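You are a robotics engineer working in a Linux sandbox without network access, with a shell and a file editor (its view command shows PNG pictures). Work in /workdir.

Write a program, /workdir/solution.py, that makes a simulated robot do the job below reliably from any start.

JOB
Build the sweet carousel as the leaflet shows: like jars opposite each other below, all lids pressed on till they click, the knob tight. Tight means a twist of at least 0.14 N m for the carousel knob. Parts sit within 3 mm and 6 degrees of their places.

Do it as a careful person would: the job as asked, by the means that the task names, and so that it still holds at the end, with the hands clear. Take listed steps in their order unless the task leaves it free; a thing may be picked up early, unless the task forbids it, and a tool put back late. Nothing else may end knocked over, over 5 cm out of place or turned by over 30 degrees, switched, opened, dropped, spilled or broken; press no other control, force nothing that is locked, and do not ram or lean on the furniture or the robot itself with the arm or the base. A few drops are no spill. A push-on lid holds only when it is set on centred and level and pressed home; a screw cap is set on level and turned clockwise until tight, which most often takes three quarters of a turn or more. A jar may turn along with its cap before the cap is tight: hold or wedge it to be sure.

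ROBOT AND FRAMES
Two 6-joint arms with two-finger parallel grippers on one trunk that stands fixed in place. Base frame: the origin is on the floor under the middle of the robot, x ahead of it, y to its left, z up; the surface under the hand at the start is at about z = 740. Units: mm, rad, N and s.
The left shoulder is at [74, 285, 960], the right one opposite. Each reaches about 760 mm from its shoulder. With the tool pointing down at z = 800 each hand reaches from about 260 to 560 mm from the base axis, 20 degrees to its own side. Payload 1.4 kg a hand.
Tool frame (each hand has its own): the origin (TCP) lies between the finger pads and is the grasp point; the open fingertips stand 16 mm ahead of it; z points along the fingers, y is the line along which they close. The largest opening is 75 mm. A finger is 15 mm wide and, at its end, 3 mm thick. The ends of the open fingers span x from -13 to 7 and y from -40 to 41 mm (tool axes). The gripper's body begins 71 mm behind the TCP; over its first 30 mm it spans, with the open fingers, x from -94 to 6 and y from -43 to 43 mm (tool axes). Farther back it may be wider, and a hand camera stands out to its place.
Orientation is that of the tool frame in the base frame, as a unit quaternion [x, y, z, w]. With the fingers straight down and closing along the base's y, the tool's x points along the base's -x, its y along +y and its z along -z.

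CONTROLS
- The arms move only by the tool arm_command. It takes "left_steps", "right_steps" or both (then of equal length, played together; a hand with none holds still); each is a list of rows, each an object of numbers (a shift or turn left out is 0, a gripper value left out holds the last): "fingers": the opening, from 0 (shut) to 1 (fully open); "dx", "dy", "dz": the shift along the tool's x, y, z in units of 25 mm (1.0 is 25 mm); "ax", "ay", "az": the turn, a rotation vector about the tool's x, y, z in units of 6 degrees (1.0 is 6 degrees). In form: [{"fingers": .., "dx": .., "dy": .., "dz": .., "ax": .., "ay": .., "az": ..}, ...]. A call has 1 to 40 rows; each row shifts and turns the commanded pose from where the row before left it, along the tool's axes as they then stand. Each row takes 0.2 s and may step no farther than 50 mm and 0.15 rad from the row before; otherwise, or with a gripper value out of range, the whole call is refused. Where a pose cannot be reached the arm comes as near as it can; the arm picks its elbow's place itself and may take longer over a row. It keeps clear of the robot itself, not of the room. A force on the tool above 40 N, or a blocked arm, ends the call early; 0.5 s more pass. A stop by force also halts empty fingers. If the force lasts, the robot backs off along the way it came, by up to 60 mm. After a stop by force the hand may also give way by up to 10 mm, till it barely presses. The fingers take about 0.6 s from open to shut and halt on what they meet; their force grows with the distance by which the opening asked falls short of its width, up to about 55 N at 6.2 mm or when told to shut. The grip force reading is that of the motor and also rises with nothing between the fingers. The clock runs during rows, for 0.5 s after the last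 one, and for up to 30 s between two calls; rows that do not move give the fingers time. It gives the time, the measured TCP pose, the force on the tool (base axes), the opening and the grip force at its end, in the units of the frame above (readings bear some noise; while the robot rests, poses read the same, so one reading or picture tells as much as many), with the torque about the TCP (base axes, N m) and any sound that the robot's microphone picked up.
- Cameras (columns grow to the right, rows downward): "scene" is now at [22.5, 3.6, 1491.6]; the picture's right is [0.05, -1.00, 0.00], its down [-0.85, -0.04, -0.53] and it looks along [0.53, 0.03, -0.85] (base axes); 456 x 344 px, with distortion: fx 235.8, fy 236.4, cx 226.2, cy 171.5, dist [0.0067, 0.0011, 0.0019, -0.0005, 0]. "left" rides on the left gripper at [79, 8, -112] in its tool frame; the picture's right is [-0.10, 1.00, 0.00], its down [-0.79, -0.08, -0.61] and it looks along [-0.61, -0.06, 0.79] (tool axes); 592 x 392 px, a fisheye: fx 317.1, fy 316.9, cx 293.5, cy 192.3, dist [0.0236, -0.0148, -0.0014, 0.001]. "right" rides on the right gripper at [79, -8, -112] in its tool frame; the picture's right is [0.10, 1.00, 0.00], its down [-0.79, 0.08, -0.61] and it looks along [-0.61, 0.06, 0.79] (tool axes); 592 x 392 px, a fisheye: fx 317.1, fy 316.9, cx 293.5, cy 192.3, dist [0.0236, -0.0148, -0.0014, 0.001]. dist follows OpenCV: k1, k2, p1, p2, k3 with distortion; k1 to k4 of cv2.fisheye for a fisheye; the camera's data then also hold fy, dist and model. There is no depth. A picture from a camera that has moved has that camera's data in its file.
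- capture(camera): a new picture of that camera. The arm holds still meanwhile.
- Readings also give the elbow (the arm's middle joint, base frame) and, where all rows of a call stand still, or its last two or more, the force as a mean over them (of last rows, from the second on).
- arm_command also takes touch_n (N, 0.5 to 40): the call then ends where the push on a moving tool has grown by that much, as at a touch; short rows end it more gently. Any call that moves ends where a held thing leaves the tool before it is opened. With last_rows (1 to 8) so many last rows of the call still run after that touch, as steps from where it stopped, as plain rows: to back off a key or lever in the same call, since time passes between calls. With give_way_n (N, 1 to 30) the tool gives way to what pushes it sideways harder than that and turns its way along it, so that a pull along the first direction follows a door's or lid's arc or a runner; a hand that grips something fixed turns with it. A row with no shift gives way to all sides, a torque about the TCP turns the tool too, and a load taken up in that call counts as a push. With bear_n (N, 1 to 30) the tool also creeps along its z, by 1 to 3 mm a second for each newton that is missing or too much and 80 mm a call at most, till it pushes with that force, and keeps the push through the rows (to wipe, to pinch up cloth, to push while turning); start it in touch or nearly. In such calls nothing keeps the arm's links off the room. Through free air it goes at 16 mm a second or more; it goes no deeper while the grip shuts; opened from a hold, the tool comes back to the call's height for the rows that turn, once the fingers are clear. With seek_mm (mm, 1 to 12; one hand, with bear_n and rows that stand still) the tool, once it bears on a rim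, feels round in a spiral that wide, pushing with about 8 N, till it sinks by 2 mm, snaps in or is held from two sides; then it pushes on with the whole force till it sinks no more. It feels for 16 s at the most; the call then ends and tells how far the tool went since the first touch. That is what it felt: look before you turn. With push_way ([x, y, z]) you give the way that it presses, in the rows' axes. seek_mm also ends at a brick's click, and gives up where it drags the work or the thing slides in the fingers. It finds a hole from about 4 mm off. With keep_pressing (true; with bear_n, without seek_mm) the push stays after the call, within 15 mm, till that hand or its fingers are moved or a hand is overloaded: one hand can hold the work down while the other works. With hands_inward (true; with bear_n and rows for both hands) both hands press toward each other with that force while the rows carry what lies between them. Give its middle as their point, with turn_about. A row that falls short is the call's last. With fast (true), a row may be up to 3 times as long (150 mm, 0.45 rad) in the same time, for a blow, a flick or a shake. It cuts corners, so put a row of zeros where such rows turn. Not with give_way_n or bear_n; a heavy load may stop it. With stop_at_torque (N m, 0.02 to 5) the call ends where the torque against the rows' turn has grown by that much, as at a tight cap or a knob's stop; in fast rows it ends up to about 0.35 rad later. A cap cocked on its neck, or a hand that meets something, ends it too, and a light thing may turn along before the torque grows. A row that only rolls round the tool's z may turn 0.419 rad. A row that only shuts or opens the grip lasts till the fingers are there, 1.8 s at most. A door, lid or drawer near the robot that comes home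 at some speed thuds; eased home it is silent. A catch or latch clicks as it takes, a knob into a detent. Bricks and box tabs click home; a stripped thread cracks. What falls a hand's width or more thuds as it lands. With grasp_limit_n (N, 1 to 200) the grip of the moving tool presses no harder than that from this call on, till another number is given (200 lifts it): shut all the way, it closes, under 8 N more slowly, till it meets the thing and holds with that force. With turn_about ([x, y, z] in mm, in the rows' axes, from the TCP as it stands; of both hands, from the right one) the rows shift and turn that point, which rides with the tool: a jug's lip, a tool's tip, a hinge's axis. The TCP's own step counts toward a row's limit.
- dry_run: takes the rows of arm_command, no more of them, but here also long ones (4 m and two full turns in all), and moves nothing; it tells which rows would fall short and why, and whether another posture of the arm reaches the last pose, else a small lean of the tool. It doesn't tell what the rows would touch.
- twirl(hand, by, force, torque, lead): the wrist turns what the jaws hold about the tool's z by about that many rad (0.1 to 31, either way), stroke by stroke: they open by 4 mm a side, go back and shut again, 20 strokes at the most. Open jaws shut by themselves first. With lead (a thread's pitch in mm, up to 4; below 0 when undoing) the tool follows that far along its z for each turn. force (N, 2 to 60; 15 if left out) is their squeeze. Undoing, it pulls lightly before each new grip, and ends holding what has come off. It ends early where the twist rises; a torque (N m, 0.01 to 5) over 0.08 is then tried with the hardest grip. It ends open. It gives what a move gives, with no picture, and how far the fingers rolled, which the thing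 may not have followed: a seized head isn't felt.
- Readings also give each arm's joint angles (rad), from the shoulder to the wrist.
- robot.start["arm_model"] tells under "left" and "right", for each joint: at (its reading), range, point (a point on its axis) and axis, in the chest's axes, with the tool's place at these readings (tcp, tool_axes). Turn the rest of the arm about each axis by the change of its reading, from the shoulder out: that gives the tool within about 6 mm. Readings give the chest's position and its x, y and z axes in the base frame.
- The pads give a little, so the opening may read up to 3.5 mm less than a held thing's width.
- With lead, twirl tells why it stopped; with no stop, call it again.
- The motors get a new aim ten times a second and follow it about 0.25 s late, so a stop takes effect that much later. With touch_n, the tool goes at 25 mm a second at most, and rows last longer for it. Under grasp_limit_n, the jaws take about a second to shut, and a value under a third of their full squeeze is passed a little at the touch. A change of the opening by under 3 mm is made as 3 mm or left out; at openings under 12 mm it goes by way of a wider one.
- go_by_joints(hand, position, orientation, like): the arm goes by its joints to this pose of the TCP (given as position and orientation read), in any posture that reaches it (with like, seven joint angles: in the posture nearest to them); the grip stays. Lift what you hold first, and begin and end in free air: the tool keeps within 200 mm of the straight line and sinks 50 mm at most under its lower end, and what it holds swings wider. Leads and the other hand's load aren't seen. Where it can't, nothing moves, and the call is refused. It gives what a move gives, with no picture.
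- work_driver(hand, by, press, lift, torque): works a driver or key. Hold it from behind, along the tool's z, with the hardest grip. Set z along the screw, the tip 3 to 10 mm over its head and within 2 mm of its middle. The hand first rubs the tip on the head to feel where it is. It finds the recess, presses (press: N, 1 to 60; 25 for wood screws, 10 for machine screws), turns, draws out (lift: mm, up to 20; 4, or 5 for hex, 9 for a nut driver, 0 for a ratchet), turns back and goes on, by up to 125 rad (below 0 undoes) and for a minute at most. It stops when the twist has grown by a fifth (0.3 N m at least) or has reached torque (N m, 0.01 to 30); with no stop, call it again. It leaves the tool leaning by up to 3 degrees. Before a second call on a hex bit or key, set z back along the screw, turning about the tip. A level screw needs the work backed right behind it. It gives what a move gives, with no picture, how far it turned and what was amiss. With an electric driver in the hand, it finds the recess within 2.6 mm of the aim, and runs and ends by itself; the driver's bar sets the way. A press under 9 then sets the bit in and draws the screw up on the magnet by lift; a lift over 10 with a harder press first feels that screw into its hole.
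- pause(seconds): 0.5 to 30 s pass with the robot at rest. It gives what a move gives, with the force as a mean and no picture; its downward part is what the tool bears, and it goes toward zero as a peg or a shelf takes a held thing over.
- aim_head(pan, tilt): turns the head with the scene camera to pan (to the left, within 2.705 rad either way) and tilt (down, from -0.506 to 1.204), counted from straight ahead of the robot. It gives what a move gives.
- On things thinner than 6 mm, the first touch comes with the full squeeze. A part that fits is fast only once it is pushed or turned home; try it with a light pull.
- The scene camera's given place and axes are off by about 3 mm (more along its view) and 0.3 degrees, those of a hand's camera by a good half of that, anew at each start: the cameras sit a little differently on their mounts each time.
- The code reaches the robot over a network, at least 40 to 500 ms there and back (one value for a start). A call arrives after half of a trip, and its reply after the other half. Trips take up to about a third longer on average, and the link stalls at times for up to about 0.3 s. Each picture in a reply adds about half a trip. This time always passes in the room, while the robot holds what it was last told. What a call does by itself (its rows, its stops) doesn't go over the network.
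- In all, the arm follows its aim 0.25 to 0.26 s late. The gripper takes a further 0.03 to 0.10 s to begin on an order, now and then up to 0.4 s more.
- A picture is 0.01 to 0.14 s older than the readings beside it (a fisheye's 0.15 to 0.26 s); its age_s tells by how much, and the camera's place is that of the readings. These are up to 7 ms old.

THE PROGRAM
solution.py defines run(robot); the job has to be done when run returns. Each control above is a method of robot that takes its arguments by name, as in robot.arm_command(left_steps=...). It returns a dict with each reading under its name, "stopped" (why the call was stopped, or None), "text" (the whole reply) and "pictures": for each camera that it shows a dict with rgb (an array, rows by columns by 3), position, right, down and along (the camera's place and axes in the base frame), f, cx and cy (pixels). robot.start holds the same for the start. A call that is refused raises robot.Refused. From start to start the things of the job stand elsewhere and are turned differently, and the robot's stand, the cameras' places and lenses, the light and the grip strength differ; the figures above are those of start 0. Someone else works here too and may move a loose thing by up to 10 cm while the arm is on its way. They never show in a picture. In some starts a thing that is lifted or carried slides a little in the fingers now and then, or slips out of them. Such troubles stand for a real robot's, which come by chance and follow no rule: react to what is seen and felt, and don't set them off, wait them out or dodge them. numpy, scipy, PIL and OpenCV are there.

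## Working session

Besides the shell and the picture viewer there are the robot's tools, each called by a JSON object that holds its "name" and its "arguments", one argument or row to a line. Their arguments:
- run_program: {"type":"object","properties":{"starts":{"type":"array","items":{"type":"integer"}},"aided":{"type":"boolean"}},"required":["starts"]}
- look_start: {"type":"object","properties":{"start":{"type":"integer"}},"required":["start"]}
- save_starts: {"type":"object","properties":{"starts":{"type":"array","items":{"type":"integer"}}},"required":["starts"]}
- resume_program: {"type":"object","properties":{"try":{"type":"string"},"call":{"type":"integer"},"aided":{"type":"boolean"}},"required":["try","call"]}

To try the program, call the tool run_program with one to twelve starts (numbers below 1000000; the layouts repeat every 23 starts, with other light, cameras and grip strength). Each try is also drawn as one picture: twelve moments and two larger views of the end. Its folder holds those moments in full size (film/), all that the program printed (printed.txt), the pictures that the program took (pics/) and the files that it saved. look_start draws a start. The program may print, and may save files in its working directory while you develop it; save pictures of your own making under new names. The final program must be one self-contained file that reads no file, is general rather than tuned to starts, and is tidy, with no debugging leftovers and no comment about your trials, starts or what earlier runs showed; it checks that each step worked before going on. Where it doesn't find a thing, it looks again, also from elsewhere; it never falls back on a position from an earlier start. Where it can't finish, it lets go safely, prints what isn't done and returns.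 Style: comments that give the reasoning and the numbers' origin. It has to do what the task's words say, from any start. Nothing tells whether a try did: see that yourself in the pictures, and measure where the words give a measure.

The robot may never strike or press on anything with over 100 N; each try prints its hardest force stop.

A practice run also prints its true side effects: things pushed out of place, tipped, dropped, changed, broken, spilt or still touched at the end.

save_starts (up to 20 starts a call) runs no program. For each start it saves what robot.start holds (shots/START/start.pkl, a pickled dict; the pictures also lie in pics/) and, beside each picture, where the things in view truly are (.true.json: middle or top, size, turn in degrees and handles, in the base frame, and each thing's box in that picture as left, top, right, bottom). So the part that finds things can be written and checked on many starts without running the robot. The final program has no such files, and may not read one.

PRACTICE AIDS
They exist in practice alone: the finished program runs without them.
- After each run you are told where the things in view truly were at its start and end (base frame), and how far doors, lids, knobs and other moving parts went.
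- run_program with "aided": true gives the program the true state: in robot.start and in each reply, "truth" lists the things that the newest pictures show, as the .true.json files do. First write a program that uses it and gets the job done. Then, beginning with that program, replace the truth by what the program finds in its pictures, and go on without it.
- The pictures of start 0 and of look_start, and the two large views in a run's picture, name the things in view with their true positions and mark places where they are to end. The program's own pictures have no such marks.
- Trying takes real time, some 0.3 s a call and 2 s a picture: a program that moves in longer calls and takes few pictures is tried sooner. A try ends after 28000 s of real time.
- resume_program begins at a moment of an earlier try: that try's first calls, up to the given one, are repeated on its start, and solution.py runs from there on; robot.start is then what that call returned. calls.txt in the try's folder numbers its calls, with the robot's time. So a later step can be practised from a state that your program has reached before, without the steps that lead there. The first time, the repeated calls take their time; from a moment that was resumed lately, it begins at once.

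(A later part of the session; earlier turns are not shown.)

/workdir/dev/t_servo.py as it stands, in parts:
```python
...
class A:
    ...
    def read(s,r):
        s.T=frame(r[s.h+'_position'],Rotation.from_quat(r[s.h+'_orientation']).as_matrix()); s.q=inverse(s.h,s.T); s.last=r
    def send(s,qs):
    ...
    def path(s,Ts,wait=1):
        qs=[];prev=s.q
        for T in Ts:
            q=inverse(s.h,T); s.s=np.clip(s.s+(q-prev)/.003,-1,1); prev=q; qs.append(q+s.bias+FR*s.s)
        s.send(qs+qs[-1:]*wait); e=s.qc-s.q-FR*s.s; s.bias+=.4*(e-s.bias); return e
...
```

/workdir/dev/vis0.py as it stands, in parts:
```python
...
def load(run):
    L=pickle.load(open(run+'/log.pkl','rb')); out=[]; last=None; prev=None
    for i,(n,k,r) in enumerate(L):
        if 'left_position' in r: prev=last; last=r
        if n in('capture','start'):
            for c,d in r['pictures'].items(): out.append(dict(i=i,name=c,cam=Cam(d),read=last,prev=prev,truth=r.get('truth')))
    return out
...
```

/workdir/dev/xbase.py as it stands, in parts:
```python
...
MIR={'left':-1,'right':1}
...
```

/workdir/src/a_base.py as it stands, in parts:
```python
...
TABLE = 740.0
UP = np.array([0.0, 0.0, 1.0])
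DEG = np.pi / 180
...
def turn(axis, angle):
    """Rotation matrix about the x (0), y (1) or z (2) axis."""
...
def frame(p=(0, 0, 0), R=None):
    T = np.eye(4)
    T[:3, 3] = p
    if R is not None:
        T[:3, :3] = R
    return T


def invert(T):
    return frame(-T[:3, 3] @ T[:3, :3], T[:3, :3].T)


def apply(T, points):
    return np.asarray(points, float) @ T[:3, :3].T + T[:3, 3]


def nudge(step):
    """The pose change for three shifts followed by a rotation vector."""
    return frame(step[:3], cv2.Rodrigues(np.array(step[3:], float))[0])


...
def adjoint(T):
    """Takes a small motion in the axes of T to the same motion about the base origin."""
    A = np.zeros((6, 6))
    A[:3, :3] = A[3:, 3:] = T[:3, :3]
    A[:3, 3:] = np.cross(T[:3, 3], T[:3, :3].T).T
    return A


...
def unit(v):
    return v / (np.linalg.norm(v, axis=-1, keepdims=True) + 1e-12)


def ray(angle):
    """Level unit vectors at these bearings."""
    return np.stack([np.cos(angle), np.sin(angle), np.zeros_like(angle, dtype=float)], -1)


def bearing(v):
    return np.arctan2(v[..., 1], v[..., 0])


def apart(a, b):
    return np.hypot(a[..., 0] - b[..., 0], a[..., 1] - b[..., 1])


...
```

View /workdir/v/a.png

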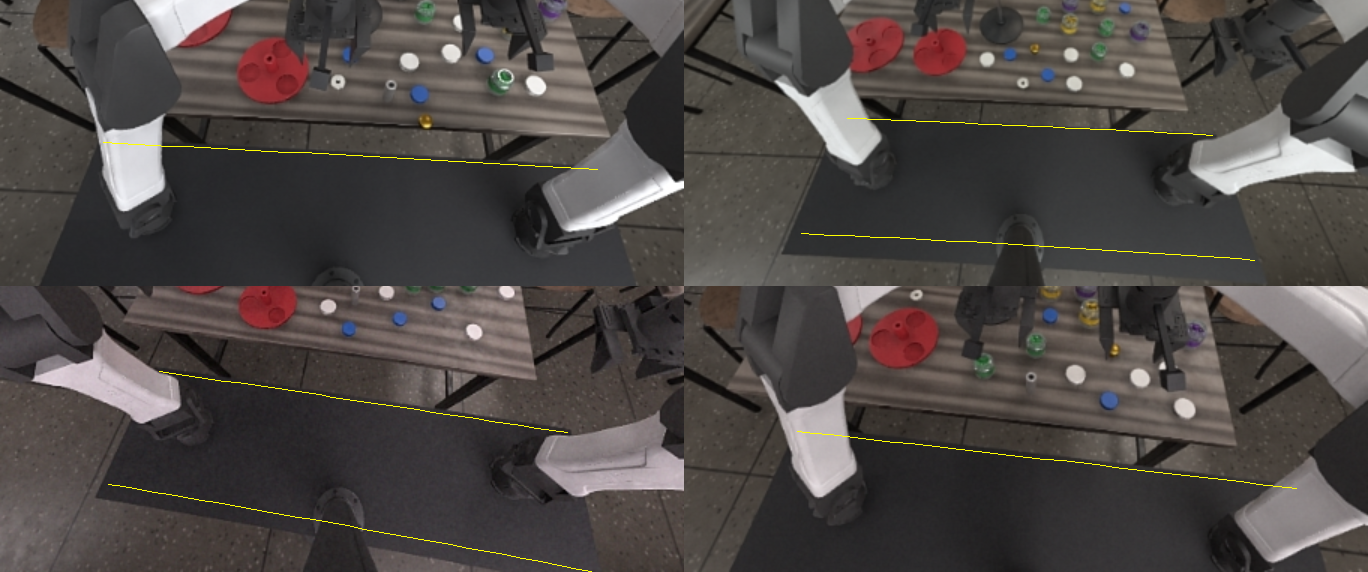

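```bash
cd /workdir && cat > src/b_parts.py <<'E'


# ---------------------------------------------------------------- the parts of the kit
# Sizes were measured in close pictures. A part's own frame has its origin in the middle of its underside.

# An edge is a circle (or the pair of side lines of a cylinder) across which a mix of the colour channels falls.
MIXES = dict(light=(1 / 3, 1 / 3, 1 / 3), dark=(-1 / 3, -1 / 3, -1 / 3), red=(1, -1, 0), shade=(1, 0, 0),
             yellow=(.5, .5, -1), green=(-.5, 1, -.5), purple=(0, -1, 1), blue=(-1, 0, 1), brass=(1, 0, -1),
             either=(0, 0, 0))
Edge = namedtuple("Edge", "form mix radius z z_top middle", defaults=(0.0, (0.0, 0.0)))

# solids: cylinders (radius, bottom, top). grip: radius and height at which the fingers take it.
# patch: radius and height of a spot that shows the part's colour; tint: that spot's hue range (degrees), least
# saturation and range of brightness, all relative to the table top. weight: N. pockets: their places on a tier.
Kind = namedtuple("Kind", "count solids edges grip patch tint weight pockets", defaults=((),))


def tier(radius, hub_top, pockets, circle, pocket_radius, grip_height, weight):
    places = [circle * ray(2 * np.pi * i / pockets)[:2] for i in range(pockets)]
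    edges = [Edge("top", "red", radius, 10), Edge("bottom", "red", radius, 0), Edge("hole", "shade", 5.1, hub_top)]
    edges += [Edge("hole", "shade", pocket_radius, 9.4, middle=place) for place in places]
    return Kind(1, [(radius, 0, 10), (13, 10, hub_top)], edges, (13, grip_height), (30, 10),
                (335, 375, .4, .6, 3), weight, places)


def jar(count, mix, hues, radius, height, label, weight):
    edges = [Edge("low", mix, radius, label[0]), Edge("high", mix, radius, label[1]), Edge("sides", mix, radius, *label)]
    return Kind(count, [(radius, 0, height - 11), (radius - 6, height - 11, height)], edges,
                (radius, .55 * height), (radius, np.mean(label)), (*hues, .2, .5, 3.5), weight)


def disc(mix, radius, height):
    return [Edge("top", mix, radius, height), Edge("bottom", mix, radius, 0), Edge("sides", mix, radius, 0, height)]


KINDS = {
    "foot": Kind(1, [(75, 0, 10), (13, 10, 30), (5, 30, 221)],
                 [Edge("top", "dark", 73.95, 8.4), Edge("bottom", "dark", 73.95, 0), Edge("sides", "either", 5, 120, 205)],
                 None, (50, 10), (0, 360, 0, .2, .95), 0),
    "washer": Kind(1, [(16, 0, 8)], disc("light", 15.9, 8) + [Edge("crease", "light", 16.1, 8), Edge("hole", "light", 5.4, 8)],
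                   (16, 4), (11, 8), (0, 360, 0, 1.5, 9), 0.1),
    "large tier": tier(97.6, 30, 4, 64.0, 28.2, 21, 2.0),
    "grape jar": jar(2, "purple", (240, 290), 27, 69, (21.7, 40.7), 1.0),
    "lemon jar": jar(2, "yellow", (42, 75), 27, 69, (21.7, 40.7), 1.0),
    "white lid": Kind(4, [(22, 0, 15)], [Edge("top", "light", 21.35, 15), Edge("crease", "light", 21.9, 13.8),
                                         Edge("bottom", "light", 22, 0), Edge("sides", "light", 22, 0, 14)],
                      (22, 7), (0, 15), (0, 360, 0, 1.5, 9), 0.1),
    "sleeve": Kind(1, [(11, 0, 75)], [Edge("rim", "light", 11, 75), Edge("hole", "light", 5.3, 75), Edge("sides", "either", 11, 0, 75)],
                   (11, 55), (8, 75), (0, 360, 0, .9, 9), 0.5),
    "small tier": tier(81.8, 60, 3, 53.1, 24.2, 45, 1.5),
    "knob": Kind(1, [(8.5, 0, 17), (13.5, 17, 31)],
                 [Edge("top", "brass", 13.3, 29), Edge("bottom", "brass", 13.3, 17.5), Edge("sides", "brass", 13.3, 17.5, 29)],
                 (13.5, 23), (5, 28), (25, 60, .4, .4, 4), 0.5),
    "mint jar": jar(3, "green", (115, 170), 23, 57, (17.4, 32.7), 0.7),
    "blue lid": Kind(3, [(19, 0, 14.5)], disc("blue", 18.6, 14.4), (19, 7), (0, 14.4), (205, 238, .35, .8, 5), 0.1),
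}

Outline = namedtuple("Outline", "points along outward mix length edge")


def outline(kind, eye):
    """Points on the edges of a part that show from the place eye, all in the part's own frame."""
    pieces = []
    for index, edge in enumerate(KINDS[kind].edges):
        if edge.form == "sides":
            n = max(2, int((edge.z_top - edge.z) / 5))
            graze = np.arccos(min(1, edge.radius / (np.hypot(eye[0], eye[1]) + 1e-9)))
            out = np.repeat(ray(bearing(eye) + np.array([graze, -graze])), n, 0)
            points = edge.radius * out + np.outer(np.tile(np.linspace(edge.z, edge.z_top, n + 2)[1:-1], 2), UP)
            along, shows, length = 0 * out + UP, np.full(2 * n, graze > 1), (edge.z_top - edge.z) / (n + 1)
        else:
            n = int(np.clip(1.6 * edge.radius, 14, 90))
            out = ray(2 * np.pi * (np.arange(n) + .5) / n)
            points = edge.radius * out + [*edge.middle, edge.z]
            along, length = np.cross(UP, out), 2 * np.pi * edge.radius / n
            view = unit(eye - points)
            side, face = (view * out).sum(1), view[:, 2]
            # A rim is a silhouette where just one of the two surfaces that meet in it faces the camera.
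            shows, out = {"top": ((side * face < 0) & (abs(side) > .05), out + UP),
                          "bottom": ((side * face > 0) & (abs(side) > .12), out - UP),
                          "crease": ((side > .2) & (face > .15), out),
                          "rim": (face > .25, out),
                          "hole": (face > .25, -out),
                          "low": (side > .2, 0 * out - UP),
                          "high": (side > .2, 0 * out + UP)}[edge.form]
        k = shows.sum()
        pieces.append((points[shows], along[shows], out[shows], np.tile(np.float32(MIXES[edge.mix]), (k, 1)),
                       np.full(k, length), np.full(k, index)))
    return Outline(*map(np.concatenate, zip(*pieces)))


# ---------------------------------------------------------------- what is believed, and how firmly

class Belief:
    """An error-state Kalman filter. Each owner holds its own best values and takes corrections through correct()."""

    def __init__(self):
        self.cov = np.zeros((0, 0))
        self.owners = []

    def add(self, owner, spread):
        n, k = len(self.cov), len(spread)
        self.cov = np.pad(self.cov, (0, k))
        self.owners.append(owner)
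        owner.states = slice(n, n + k)
        self.loosen(owner, spread)

    def loosen(self, owner, spread):
        self.cov[owner.states, owner.states] += np.diag(np.square(spread))

    def replace(self, states, mapping):
        """The errors of these states become the given linear mapping of all errors."""
        self.cov[states] = mapping @ self.cov
        self.cov[:, states] = self.cov @ mapping.T

    def learn(self, mapping, information, pull):
        """Takes in a measurement of mapping @ errors; pull is its information times the measured value."""
        spread = self.cov @ mapping.T
        gain = spread @ np.linalg.inv(np.eye(len(pull)) + information @ mapping @ spread)
        self.cov -= gain @ information @ spread.T
        self.cov = (self.cov + self.cov.T) / 2
        change = gain @ pull
        for owner in self.owners:
            owner.correct(change[owner.states])


class Node:
    """A frame that hangs on a parent (None: on the base frame), with six errors along and about its own axes."""

    def __init__(self, belief, parent, local, spread):
        self.belief, self.parent, self.local = belief, parent, local
        belief.add(self, spread)

    def pose(self):
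        return self.parent.pose() @ self.local if self.parent else self.local

    def place(self):
        return self.pose()[:3, 3]

    def motion(self):
        """How each error moves this frame, as a motion about the base origin."""
        J = self.parent.motion() if self.parent else np.zeros((6, len(self.belief.cov)))
        J[:, self.states] += adjoint(self.pose())
        return J

    def motion_against(self, other):
        """How each error moves this frame against another one, in this frame's axes."""
        return adjoint(invert(self.pose())) @ (self.motion() - (other.motion() if other else 0))

    def correct(self, change):
        self.local = self.local @ nudge(change)

    def hang(self, parent, pose, kept, spread):
        """Hangs the frame on a new parent at this pose. kept (6x6) says which of its errors remain."""
        mapping = kept @ self.motion_against(parent)
        self.parent, self.local = parent, invert(parent.pose()) @ pose if parent else pose
        self.belief.replace(self.states, mapping)
        self.belief.loosen(self, spread)

    def reset(self, parent, local, spread):
        """Hangs the frame on a parent anew and forgets what was known of it."""
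        self.hang(parent, parent.pose() @ local if parent else local, np.zeros((6, 6)), spread)


def play(across, up=0.0, tipped=0.0, spun=0.0):
    """The spread of a part's six errors, from mm and degrees."""
    return np.array([across, across, up, tipped * DEG, tipped * DEG, spun * DEG])


class Part(Node):
    def __init__(self, belief, name, local, spread):
        super().__init__(belief, None, local, spread)
        self.name, self.kind = name, KINDS[name]
        self.fitted = False     # in its place on the carousel
        self.sighting = None    # how it matched the newest picture; None if it was hidden there
        self.lost = False       # clearly missing from where it was believed to be

    def loose(self):
        return self.parent is None and not self.fitted
E
cat > src/c_vision.py <<'E'


# ---------------------------------------------------------------- pictures

def camera_frame(picture):
    u, _, v = np.linalg.svd(np.array([picture["right"], picture["down"], picture["along"]], float).T)
    return frame(picture["position"], u @ v)


class Shot:
    """One picture with its lens. blocked marks the pixels that the camera's own gripper covers."""

    def __init__(self, picture, camera):
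        self.camera = camera
        self.image = np.asarray(picture["rgb"], np.float32)
        self.focal = np.array([picture["f"], picture.get("fy", picture["f"])])
        self.centre = np.array([picture["cx"], picture["cy"]])
        self.lens = np.r_[picture.get("dist", ()), np.zeros(5)]
        self.fisheye = picture.get("model") == "fisheye"
        self.size = np.array(self.image.shape[1::-1])
        self.blocked = np.zeros(self.image.shape[:2], np.uint8)
        smooth = cv2.GaussianBlur(self.image, (0, 0), 1.3 if self.fisheye else .8)
        self.slopes = [cv2.Sobel(smooth, cv2.CV_32F, 1 - i, i) / 8 for i in (0, 1)]

    def pixels(self, X):
        """Pixels of points given in the camera's frame (OpenCV's two lens models)."""
        k = self.lens
        if self.fisheye:
            r = np.hypot(X[..., 0], X[..., 1]) + 1e-9
            t = np.arctan2(r, X[..., 2])
            flat = X[..., :2] * (t * np.polyval([k[3], k[2], k[1], k[0], 1], t * t) / r)[..., None]
        else:
            x, y = (X[..., i] / np.maximum(X[..., 2], 1e-3) for i in (0, 1))
            r2 = x * x + y * y
            grow = np.polyval([k[4], k[1], k[0], 1], r2)
            flat = np.stack([x * grow + 2 * k[2] * x * y + k[3] * (r2 + 2 * x * x),
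                             y * grow + 2 * k[3] * x * y + k[2] * (r2 + 2 * y * y)], -1)
        return flat * self.focal + self.centre

    def project(self, points):
        return self.pixels(apply(invert(self.camera.pose()), points))

    def shows(self, uv, fingers_too=True):
        inside = ((uv > 3) & (uv < self.size - 4)).all(-1)
        u, v = np.moveaxis(np.clip(uv, 0, self.size - 1).astype(int), -1, 0)
        return inside & (self.blocked[v, u] < (1 if fingers_too else 2))

    @staticmethod
    def sample(image, uv):
        flat = np.pad(uv.reshape(-1, 2), ((0, -(uv.size // 2) % 256), (0, 0))).astype(np.float32).reshape(-1, 256, 2)
        values = cv2.remap(image, flat, None, cv2.INTER_CUBIC, borderMode=cv2.BORDER_REPLICATE)
        return values.reshape(-1, 3)[:uv.size // 2].reshape(*uv.shape[:-1], 3)

    def trace(self, T, line):
        """For an outline at pose T: its pixels, their outward normals, the length of edge (px) that each stands for,
        and how each pixel moves (2x6) with the part's six errors."""
        to_camera = invert(self.camera.pose()) @ T
        X = apply(to_camera, line.points)
        uv = self.pixels(X)
        rate = np.stack([self.pixels(X + .1 * axis) - uv for axis in to_camera[:3, :3].T], -1) / .1
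        tangent, outward = (np.einsum("nij,nj->ni", rate, v) for v in (line.along, line.outward))
        normal = unit(tangent[:, ::-1] * [1, -1])
        normal *= np.sign((normal * outward).sum(1))[:, None]
        rate = np.concatenate([rate, np.cross(line.points[:, None], rate)], -1)
        return np.where(X[:, 2:] > 20, uv, -99), normal, np.linalg.norm(tangent, axis=1) * line.length, rate

    def edge_strength(self, uv, normal, mix):
        """From -1 to 1: how well the picture's slope at each pixel suits an edge with this normal."""
        across = -sum(self.sample(self.slopes[i], uv) * normal[..., i:i + 1] for i in (0, 1))
        # Slopes of 10 grey levels a pixel are clear edges; an edge of unknown sign counts for less.
        return np.where(mix.any(-1), np.tanh((across * mix).sum(-1) / 10), np.tanh(abs(across).mean(-1) / 10) - .3)

    def edge_offsets(self, uv, normal, mix, reach):
        """How far along its normal each edge point truly lies (px, to a tenth or so), and the contrast there."""
        steps = np.arange(-reach - 1, reach + 1.01, .5)
        across = uv[:, None] + steps[:, None] * normal[:, None]
        profile = sum(self.sample(self.image, across + k * (normal[:, ::-1] * [1, -1])[:, None]) for k in (-1, 0, 1)) / 3
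        fall = profile[:, :-4] + profile[:, 1:-3] - profile[:, 3:-1] - profile[:, 4:]
        fall = np.where(mix.any(1)[:, None], (fall * mix[:, None]).sum(2), abs(fall).mean(2))
        steps = steps[2:-2]
        peak = (fall[:, 1:-1] >= fall[:, :-2]) & (fall[:, 1:-1] > fall[:, 2:])
        i = 1 + np.argmax(np.where(peak, fall[:, 1:-1], -1) * np.exp(-(steps[1:-1] / reach) ** 2), 1)
        rows = np.arange(len(i))
        a, b, c = (fall[rows, i + k] for k in (-1, 0, 1))
        return steps[i] + np.clip(.25 * (a - c) / np.minimum(a - 2 * b + c, -1e-3), -.5, .5), b * peak[rows, i - 1]


def hidden(eye, points, parts, balls):
    """Which points are hidden from the eye by the solids of these parts or by these balls (x, y, z, radius)."""
    distance = np.linalg.norm(points - eye, axis=1)[:, None]
    ways = (points - eye) / distance
    along = ways @ (balls[:, :3] - eye).T
    miss = ((balls[:, :3] - eye) ** 2).sum(1) - along ** 2
    covered = ((miss < balls[:, 3] ** 2) & (along > 0) & (along < distance)).any(1)
    for part, T, margin in parts:
        e, d = (eye - T[:3, 3]) @ T[:3, :3], ways @ T[:3, :3] + 1e-9
        radius, bottom, top = (np.array(part.kind.solids) + [margin, -margin, margin]).T
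        a, b = (d[:, :2] ** 2).sum(1)[:, None], (d[:, :2] @ e[:2])[:, None]
        root = b * b - a * (e[:2] @ e[:2] - radius ** 2)
        half = np.sqrt(np.maximum(root, 0))
        caps = np.sort([(bottom - e[2]) / d[:, 2:], (top - e[2]) / d[:, 2:]], 0)
        enter, leave = np.maximum((-b - half) / a, caps[0]), np.minimum((half - b) / a, caps[1])
        covered |= ((root > 0) & (enter < leave) & (leave > 0) & (enter < distance - 3)).any(1)
    return covered


# step: the part's six errors; share: the part of the visible outline that was found; length: of that outline (px).
Sighting = namedtuple("Sighting", "step information pull share length surprise")


def fit_outline(shot, T, line, cov, held=False):
    """Fits an outline, believed at pose T with covariance cov, to the picture. None if too little of it shows."""

    def solve(information, pull):
        return cov @ np.linalg.solve(np.eye(6) + information @ cov, pull)

    uv, normal, length, rate = shot.trace(T, line)
    shows = shot.shows(uv, not held)
    if shows.sum() < 10 or length[shows].sum() < 16:
        return None
    step = np.zeros(6)

    # First the whole outline is slid over the picture, as far as three standard deviations allow.
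    slide = rate[shows].mean(0)
    doubt = slide @ cov @ slide.T + np.eye(2)
    reach = np.minimum(3 * np.sqrt(np.diag(doubt)), 60)
    if reach.max() > 4.5:
        stride = 2 if reach.prod() > 300 else 1
        shifts = np.stack(np.meshgrid(*(np.arange(-int(r), r, stride) for r in reach)), -1).reshape(-1, 2)
        odds = np.einsum("ni,ij,nj->n", shifts, np.linalg.inv(doubt), shifts)
        shifts, odds = shifts[odds < 12], odds[odds < 12]
        some = np.flatnonzero(shows)[::1 + shows.sum() // 70]
        tried = uv[some] + shifts[:, None]
        score = (shot.edge_strength(tried, normal[some], line.mix[some]) * shot.shows(tried, not held)).mean(1)
        step = solve(slide.T @ slide, slide.T @ shifts[np.argmax(score - .012 * odds)])

    # Then each edge point looks for its edge, in ever narrower strips, and the pose follows by least squares.
    for reach in (6, 4, 3, 2, 2) if shot.fisheye else (3, 2, 2):
        uv, normal, length, rate = shot.trace(T @ nudge(step), line)
        shows = shot.shows(uv, not held)
        if shows.sum() < 10:
            return None
        offset, contrast = shot.edge_offsets(uv[shows], normal[shows], line.mix[shows], reach)
        rows = np.einsum("ni,nij->nj", normal[shows], rate[shows])
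        signed = line.mix[shows].any(1)
        # Points scatter by about 0.4 px, and those nearer than 3 px to each other share their noise.
        weight = (np.clip(contrast / 30, 0, 1) ** 2 * np.minimum(length[shows] / 3, 1) * np.where(signed, 1, .4)
                  / (1 + (offset / (reach / 3)) ** 2) ** 2 / .4 ** 2)
        # Blur and sharpening make a whole outline look up to 0.2 px too wide or narrow; that is averaged out.
        weights = np.diag(weight) - np.outer(weight, weight) / (weight.sum() + 1 / .2 ** 2)
        information, pull = rows.T @ weights @ rows, rows.T @ weights @ (offset + rows @ step)
        # No single picture is trusted beyond the accuracy of the part's model.
        damping = np.linalg.inv(np.eye(6) + information * play(.15, .15, .3, .2) ** 2)
        information, pull = damping @ information, damping @ pull
        step = solve(information, pull)
    counted = length[shows] * np.where(signed, 1, .3)
    found = (abs(offset) < 1) & (contrast > 10)
    surprise = step @ (pull - information @ step)
    return Sighting(step, information, pull, counted[found].sum() / counted.sum(), counted.sum(), surprise)


def best_spin(shot, T, name, visible):
    """The turn about its axis at which a tier's pockets suit the picture best, and by how much it beats the rest."""
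    turns = np.arange(-np.pi, np.pi, 2 * DEG) / len(KINDS[name].pockets) * 1.0
    scores = []
    for angle in turns[::2]:
        pose = T @ frame(R=turn(2, angle))
        line = visible(pose)
        uv, normal, _, _ = shot.trace(pose, line)
        pockets = shot.shows(uv) & (line.edge > 2)
        scores.append(shot.edge_strength(uv[pockets], normal[pockets], line.mix[pockets]).sum() if pockets.any() else 0)
    return turns[::2][np.argmax(scores)], max(scores) - np.median(scores)


def tinted(colours, tint):
    """Which of these colours (relative to the table top's) suit a kind's tint."""
    hue, saturation, value = cv2.cvtColor(np.float32(np.maximum(colours, 0))[None], cv2.COLOR_RGB2HSV)[0].T
    first, last, least, darkest, brightest = tint
    # Kinds without a colour of their own must be nearly grey.
    right = ((hue - first) % 360 <= last - first) & (saturation > least) if least else saturation < .33
    return right & (value > darkest) & (value < brightest)


def candidates(shot, name, places, table_colour):
    """Those of the places on the table at which the picture shows the colour and outline of this kind, best first."""
    kind, eye = KINDS[name], shot.camera.pose()[:3, 3]
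    toward = ray(bearing(eye - places))
    uv = shot.project(places + kind.patch[0] * toward + kind.patch[1] * UP)
    places = places[shot.shows(uv) & tinted(shot.sample(shot.image, uv) / table_colour, kind.tint)]
    if not len(places):
        return []
    # The parts are round, so one outline, turned toward the camera, does for all places.
    line = outline(name, np.array([np.median(apart(places, eye)), 0, eye[2] - TABLE]))
    some = np.flatnonzero((line.edge < 3) & line.mix.any(1))
    some = some[::1 + len(some) // 40]
    turns = Rotation.from_rotvec(np.outer(bearing(eye - places), UP)).as_matrix()
    uv, ahead, outside = (shot.project(places[:, None] + np.einsum("gij,nj->gni", turns, (line.points + by)[some]))
                          for by in (0, .2 * line.along, .2 * line.outward))
    normal = unit((ahead - uv)[..., ::-1] * [1, -1])
    normal *= np.sign((normal * (outside - uv)).sum(-1))[..., None]
    score = (shot.edge_strength(uv, normal, line.mix[some]) * shot.shows(uv)).mean(1)
    best = []
    while len(best) < kind.count + 6 and score.max() > .2:
        best.append((score.max(), places[score.argmax()]))
        score[apart(places, best[-1][1]) < 1.5 * kind.solids[0][0] + 5] = 0
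    return best
E
```

```text
(no output)
```

```bash
cd /workdir && python - <<'E'
import pickle,numpy as np,sys
sys.path.insert(0,'dev')
from xbase import *
for s in range(23):
    st=pickle.load(open(f'shots/{s}/start.pkl','rb')); o=''
    for h in MIR:
        p=np.array(st[h+'_position']); R=Rot.from_quat(st[h+'_orientation']).as_matrix()
        o+=f" {h[0]} {p.round()} r {np.hypot(p[0]-60,p[1]+300*MIR[h]):.0f} lean {np.degrees(np.arccos(-R[2,2])):.0f} yaw {np.degrees(np.arctan2(-R[0,1],R[1,1])):.0f}"
    print(s,o,st['head pan, tilt'],st['left_gripper_width'])
E
```

```text
0  l [272.  27. 987.] r 346 lean 1 yaw -0 r [ 317. -235.  965.] r 265 lean 0 yaw 0 [0.051, 1.016] 75.0
1  l [266.  65. 965.] r 313 lean 0 yaw -0 r [ 307. -247. 1031.] r 252 lean 0 yaw -0 [0.04, 1.073] 74.9
2  l [ 263.   71. 1018.] r 307 lean 0 yaw -0 r [ 296. -154. 1013.] r 278 lean 0 yaw -0 [0.098, 1.098] 75.0
3  l [350. 182. 965.] r 313 lean 0 yaw -0 r [ 264. -458.  963.] r 258 lean 1 yaw -0 [0.044, 1.002] 75.0
4  l [305. 133. 964.] r 296 lean 1 yaw -0 r [ 283. -176. 1030.] r 255 lean 0 yaw -0 [0.11, 1.042] 74.9
5  l [305. 142. 993.] r 291 lean 1 yaw -0 r [ 304. -139.  966.] r 292 lean 1 yaw 0 [0.14, 0.977] 74.9
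6  l [ 267.  454. 1008.] r 258 lean 1 yaw 0 r [ 256. -471.  963.] r 260 lean 1 yaw -0 [0.147, 1.075] 74.9
7  l [318. 232. 991.] r 267 lean 0 yaw 0 r [ 265.  -66. 1014.] r 311 lean 0 yaw 0 [0.021, 1.033] 75.0
8  l [261.  76. 996.] r 301 lean 1 yaw -0 r [ 313. -114.  966.] r 314 lean 1 yaw 0 [0.136, 1.044] 75.0
9  l [321.  90. 966.] r 335 lean 0 yaw -0 r [ 302. -138.  990.] r 291 lean 0 yaw 0 [0.106, 0.981] 75.1
10  l [272.  33. 966.] r 340 lean 0 yaw -0 r [ 356. -264.  965.] r 298 lean 0 yaw 0 [0.07, 1.063] 74.9
11  l [ 272.  286. 1006.] r 213 lean 0 yaw -0 r [272.   3. 965.] r 370 lean 0 yaw 0 [0.623, 0.979] 75.0
12  l [360. 232. 965.] r 307 lean 0 yaw -0 r [323. -87. 965.] r 339 lean 0 yaw 0 [0.056, 0.995] 75.1
13  l [ 299.  148. 1024.] r 283 lean 0 yaw -0 r [ 317. -102.  965.] r 325 lean 1 yaw 0 [0.18, 1.005] 75.0
14  l [324.  87. 965.] r 339 lean 0 yaw 0 r [ 306. -248.  965.] r 251 lean 0 yaw -0 [-0.061, 1.007] 74.9
15  l [ 250.  107. 1022.] r 271 lean 0 yaw -0 r [ 311. -121.  965.] r 308 lean 0 yaw 0 [0.136, 0.967] 74.9
16  l [ 283.  178. 1025.] r 254 lean 0 yaw -0 r [ 315. -111.  966.] r 318 lean 0 yaw 0 [0.223, 0.997] 74.9
17  l [302. 140. 993.] r 290 lean 1 yaw -0 r [ 278. -439.  983.] r 259 lean 1 yaw 0 [0.136, 1.009] 74.9
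18  l [ 303.  397. 1003.] r 262 lean 1 yaw 0 r [ 293. -264. 1011.] r 236 lean 0 yaw -0 [-0.112, 0.932] 75.0
19  l [ 300.  145. 1015.] r 286 lean 0 yaw -0 r [ 261.  -83. 1011.] r 295 lean 0 yaw 0 [0.145, 0.99] 75.0
20  l [311. 118. 966.] r 310 lean 1 yaw -0 r [ 267. -459.  963.] r 261 lean 0 yaw -0 [-0.08, 0.965] 75.0
21  l [302. 394. 963.] r 259 lean 1 yaw 0 r [ 277. -280.  964.] r 218 lean 0 yaw -0 [-0.037, 1.038] 74.9
22  l [304. 136. 986.] r 294 lean nan yaw -0 r [321. -94. 965.] r 333 lean 0 yaw 0 [0.209, 1.035] 75.0<stdin>:8: RuntimeWarning: invalid value encountered in arccos
```

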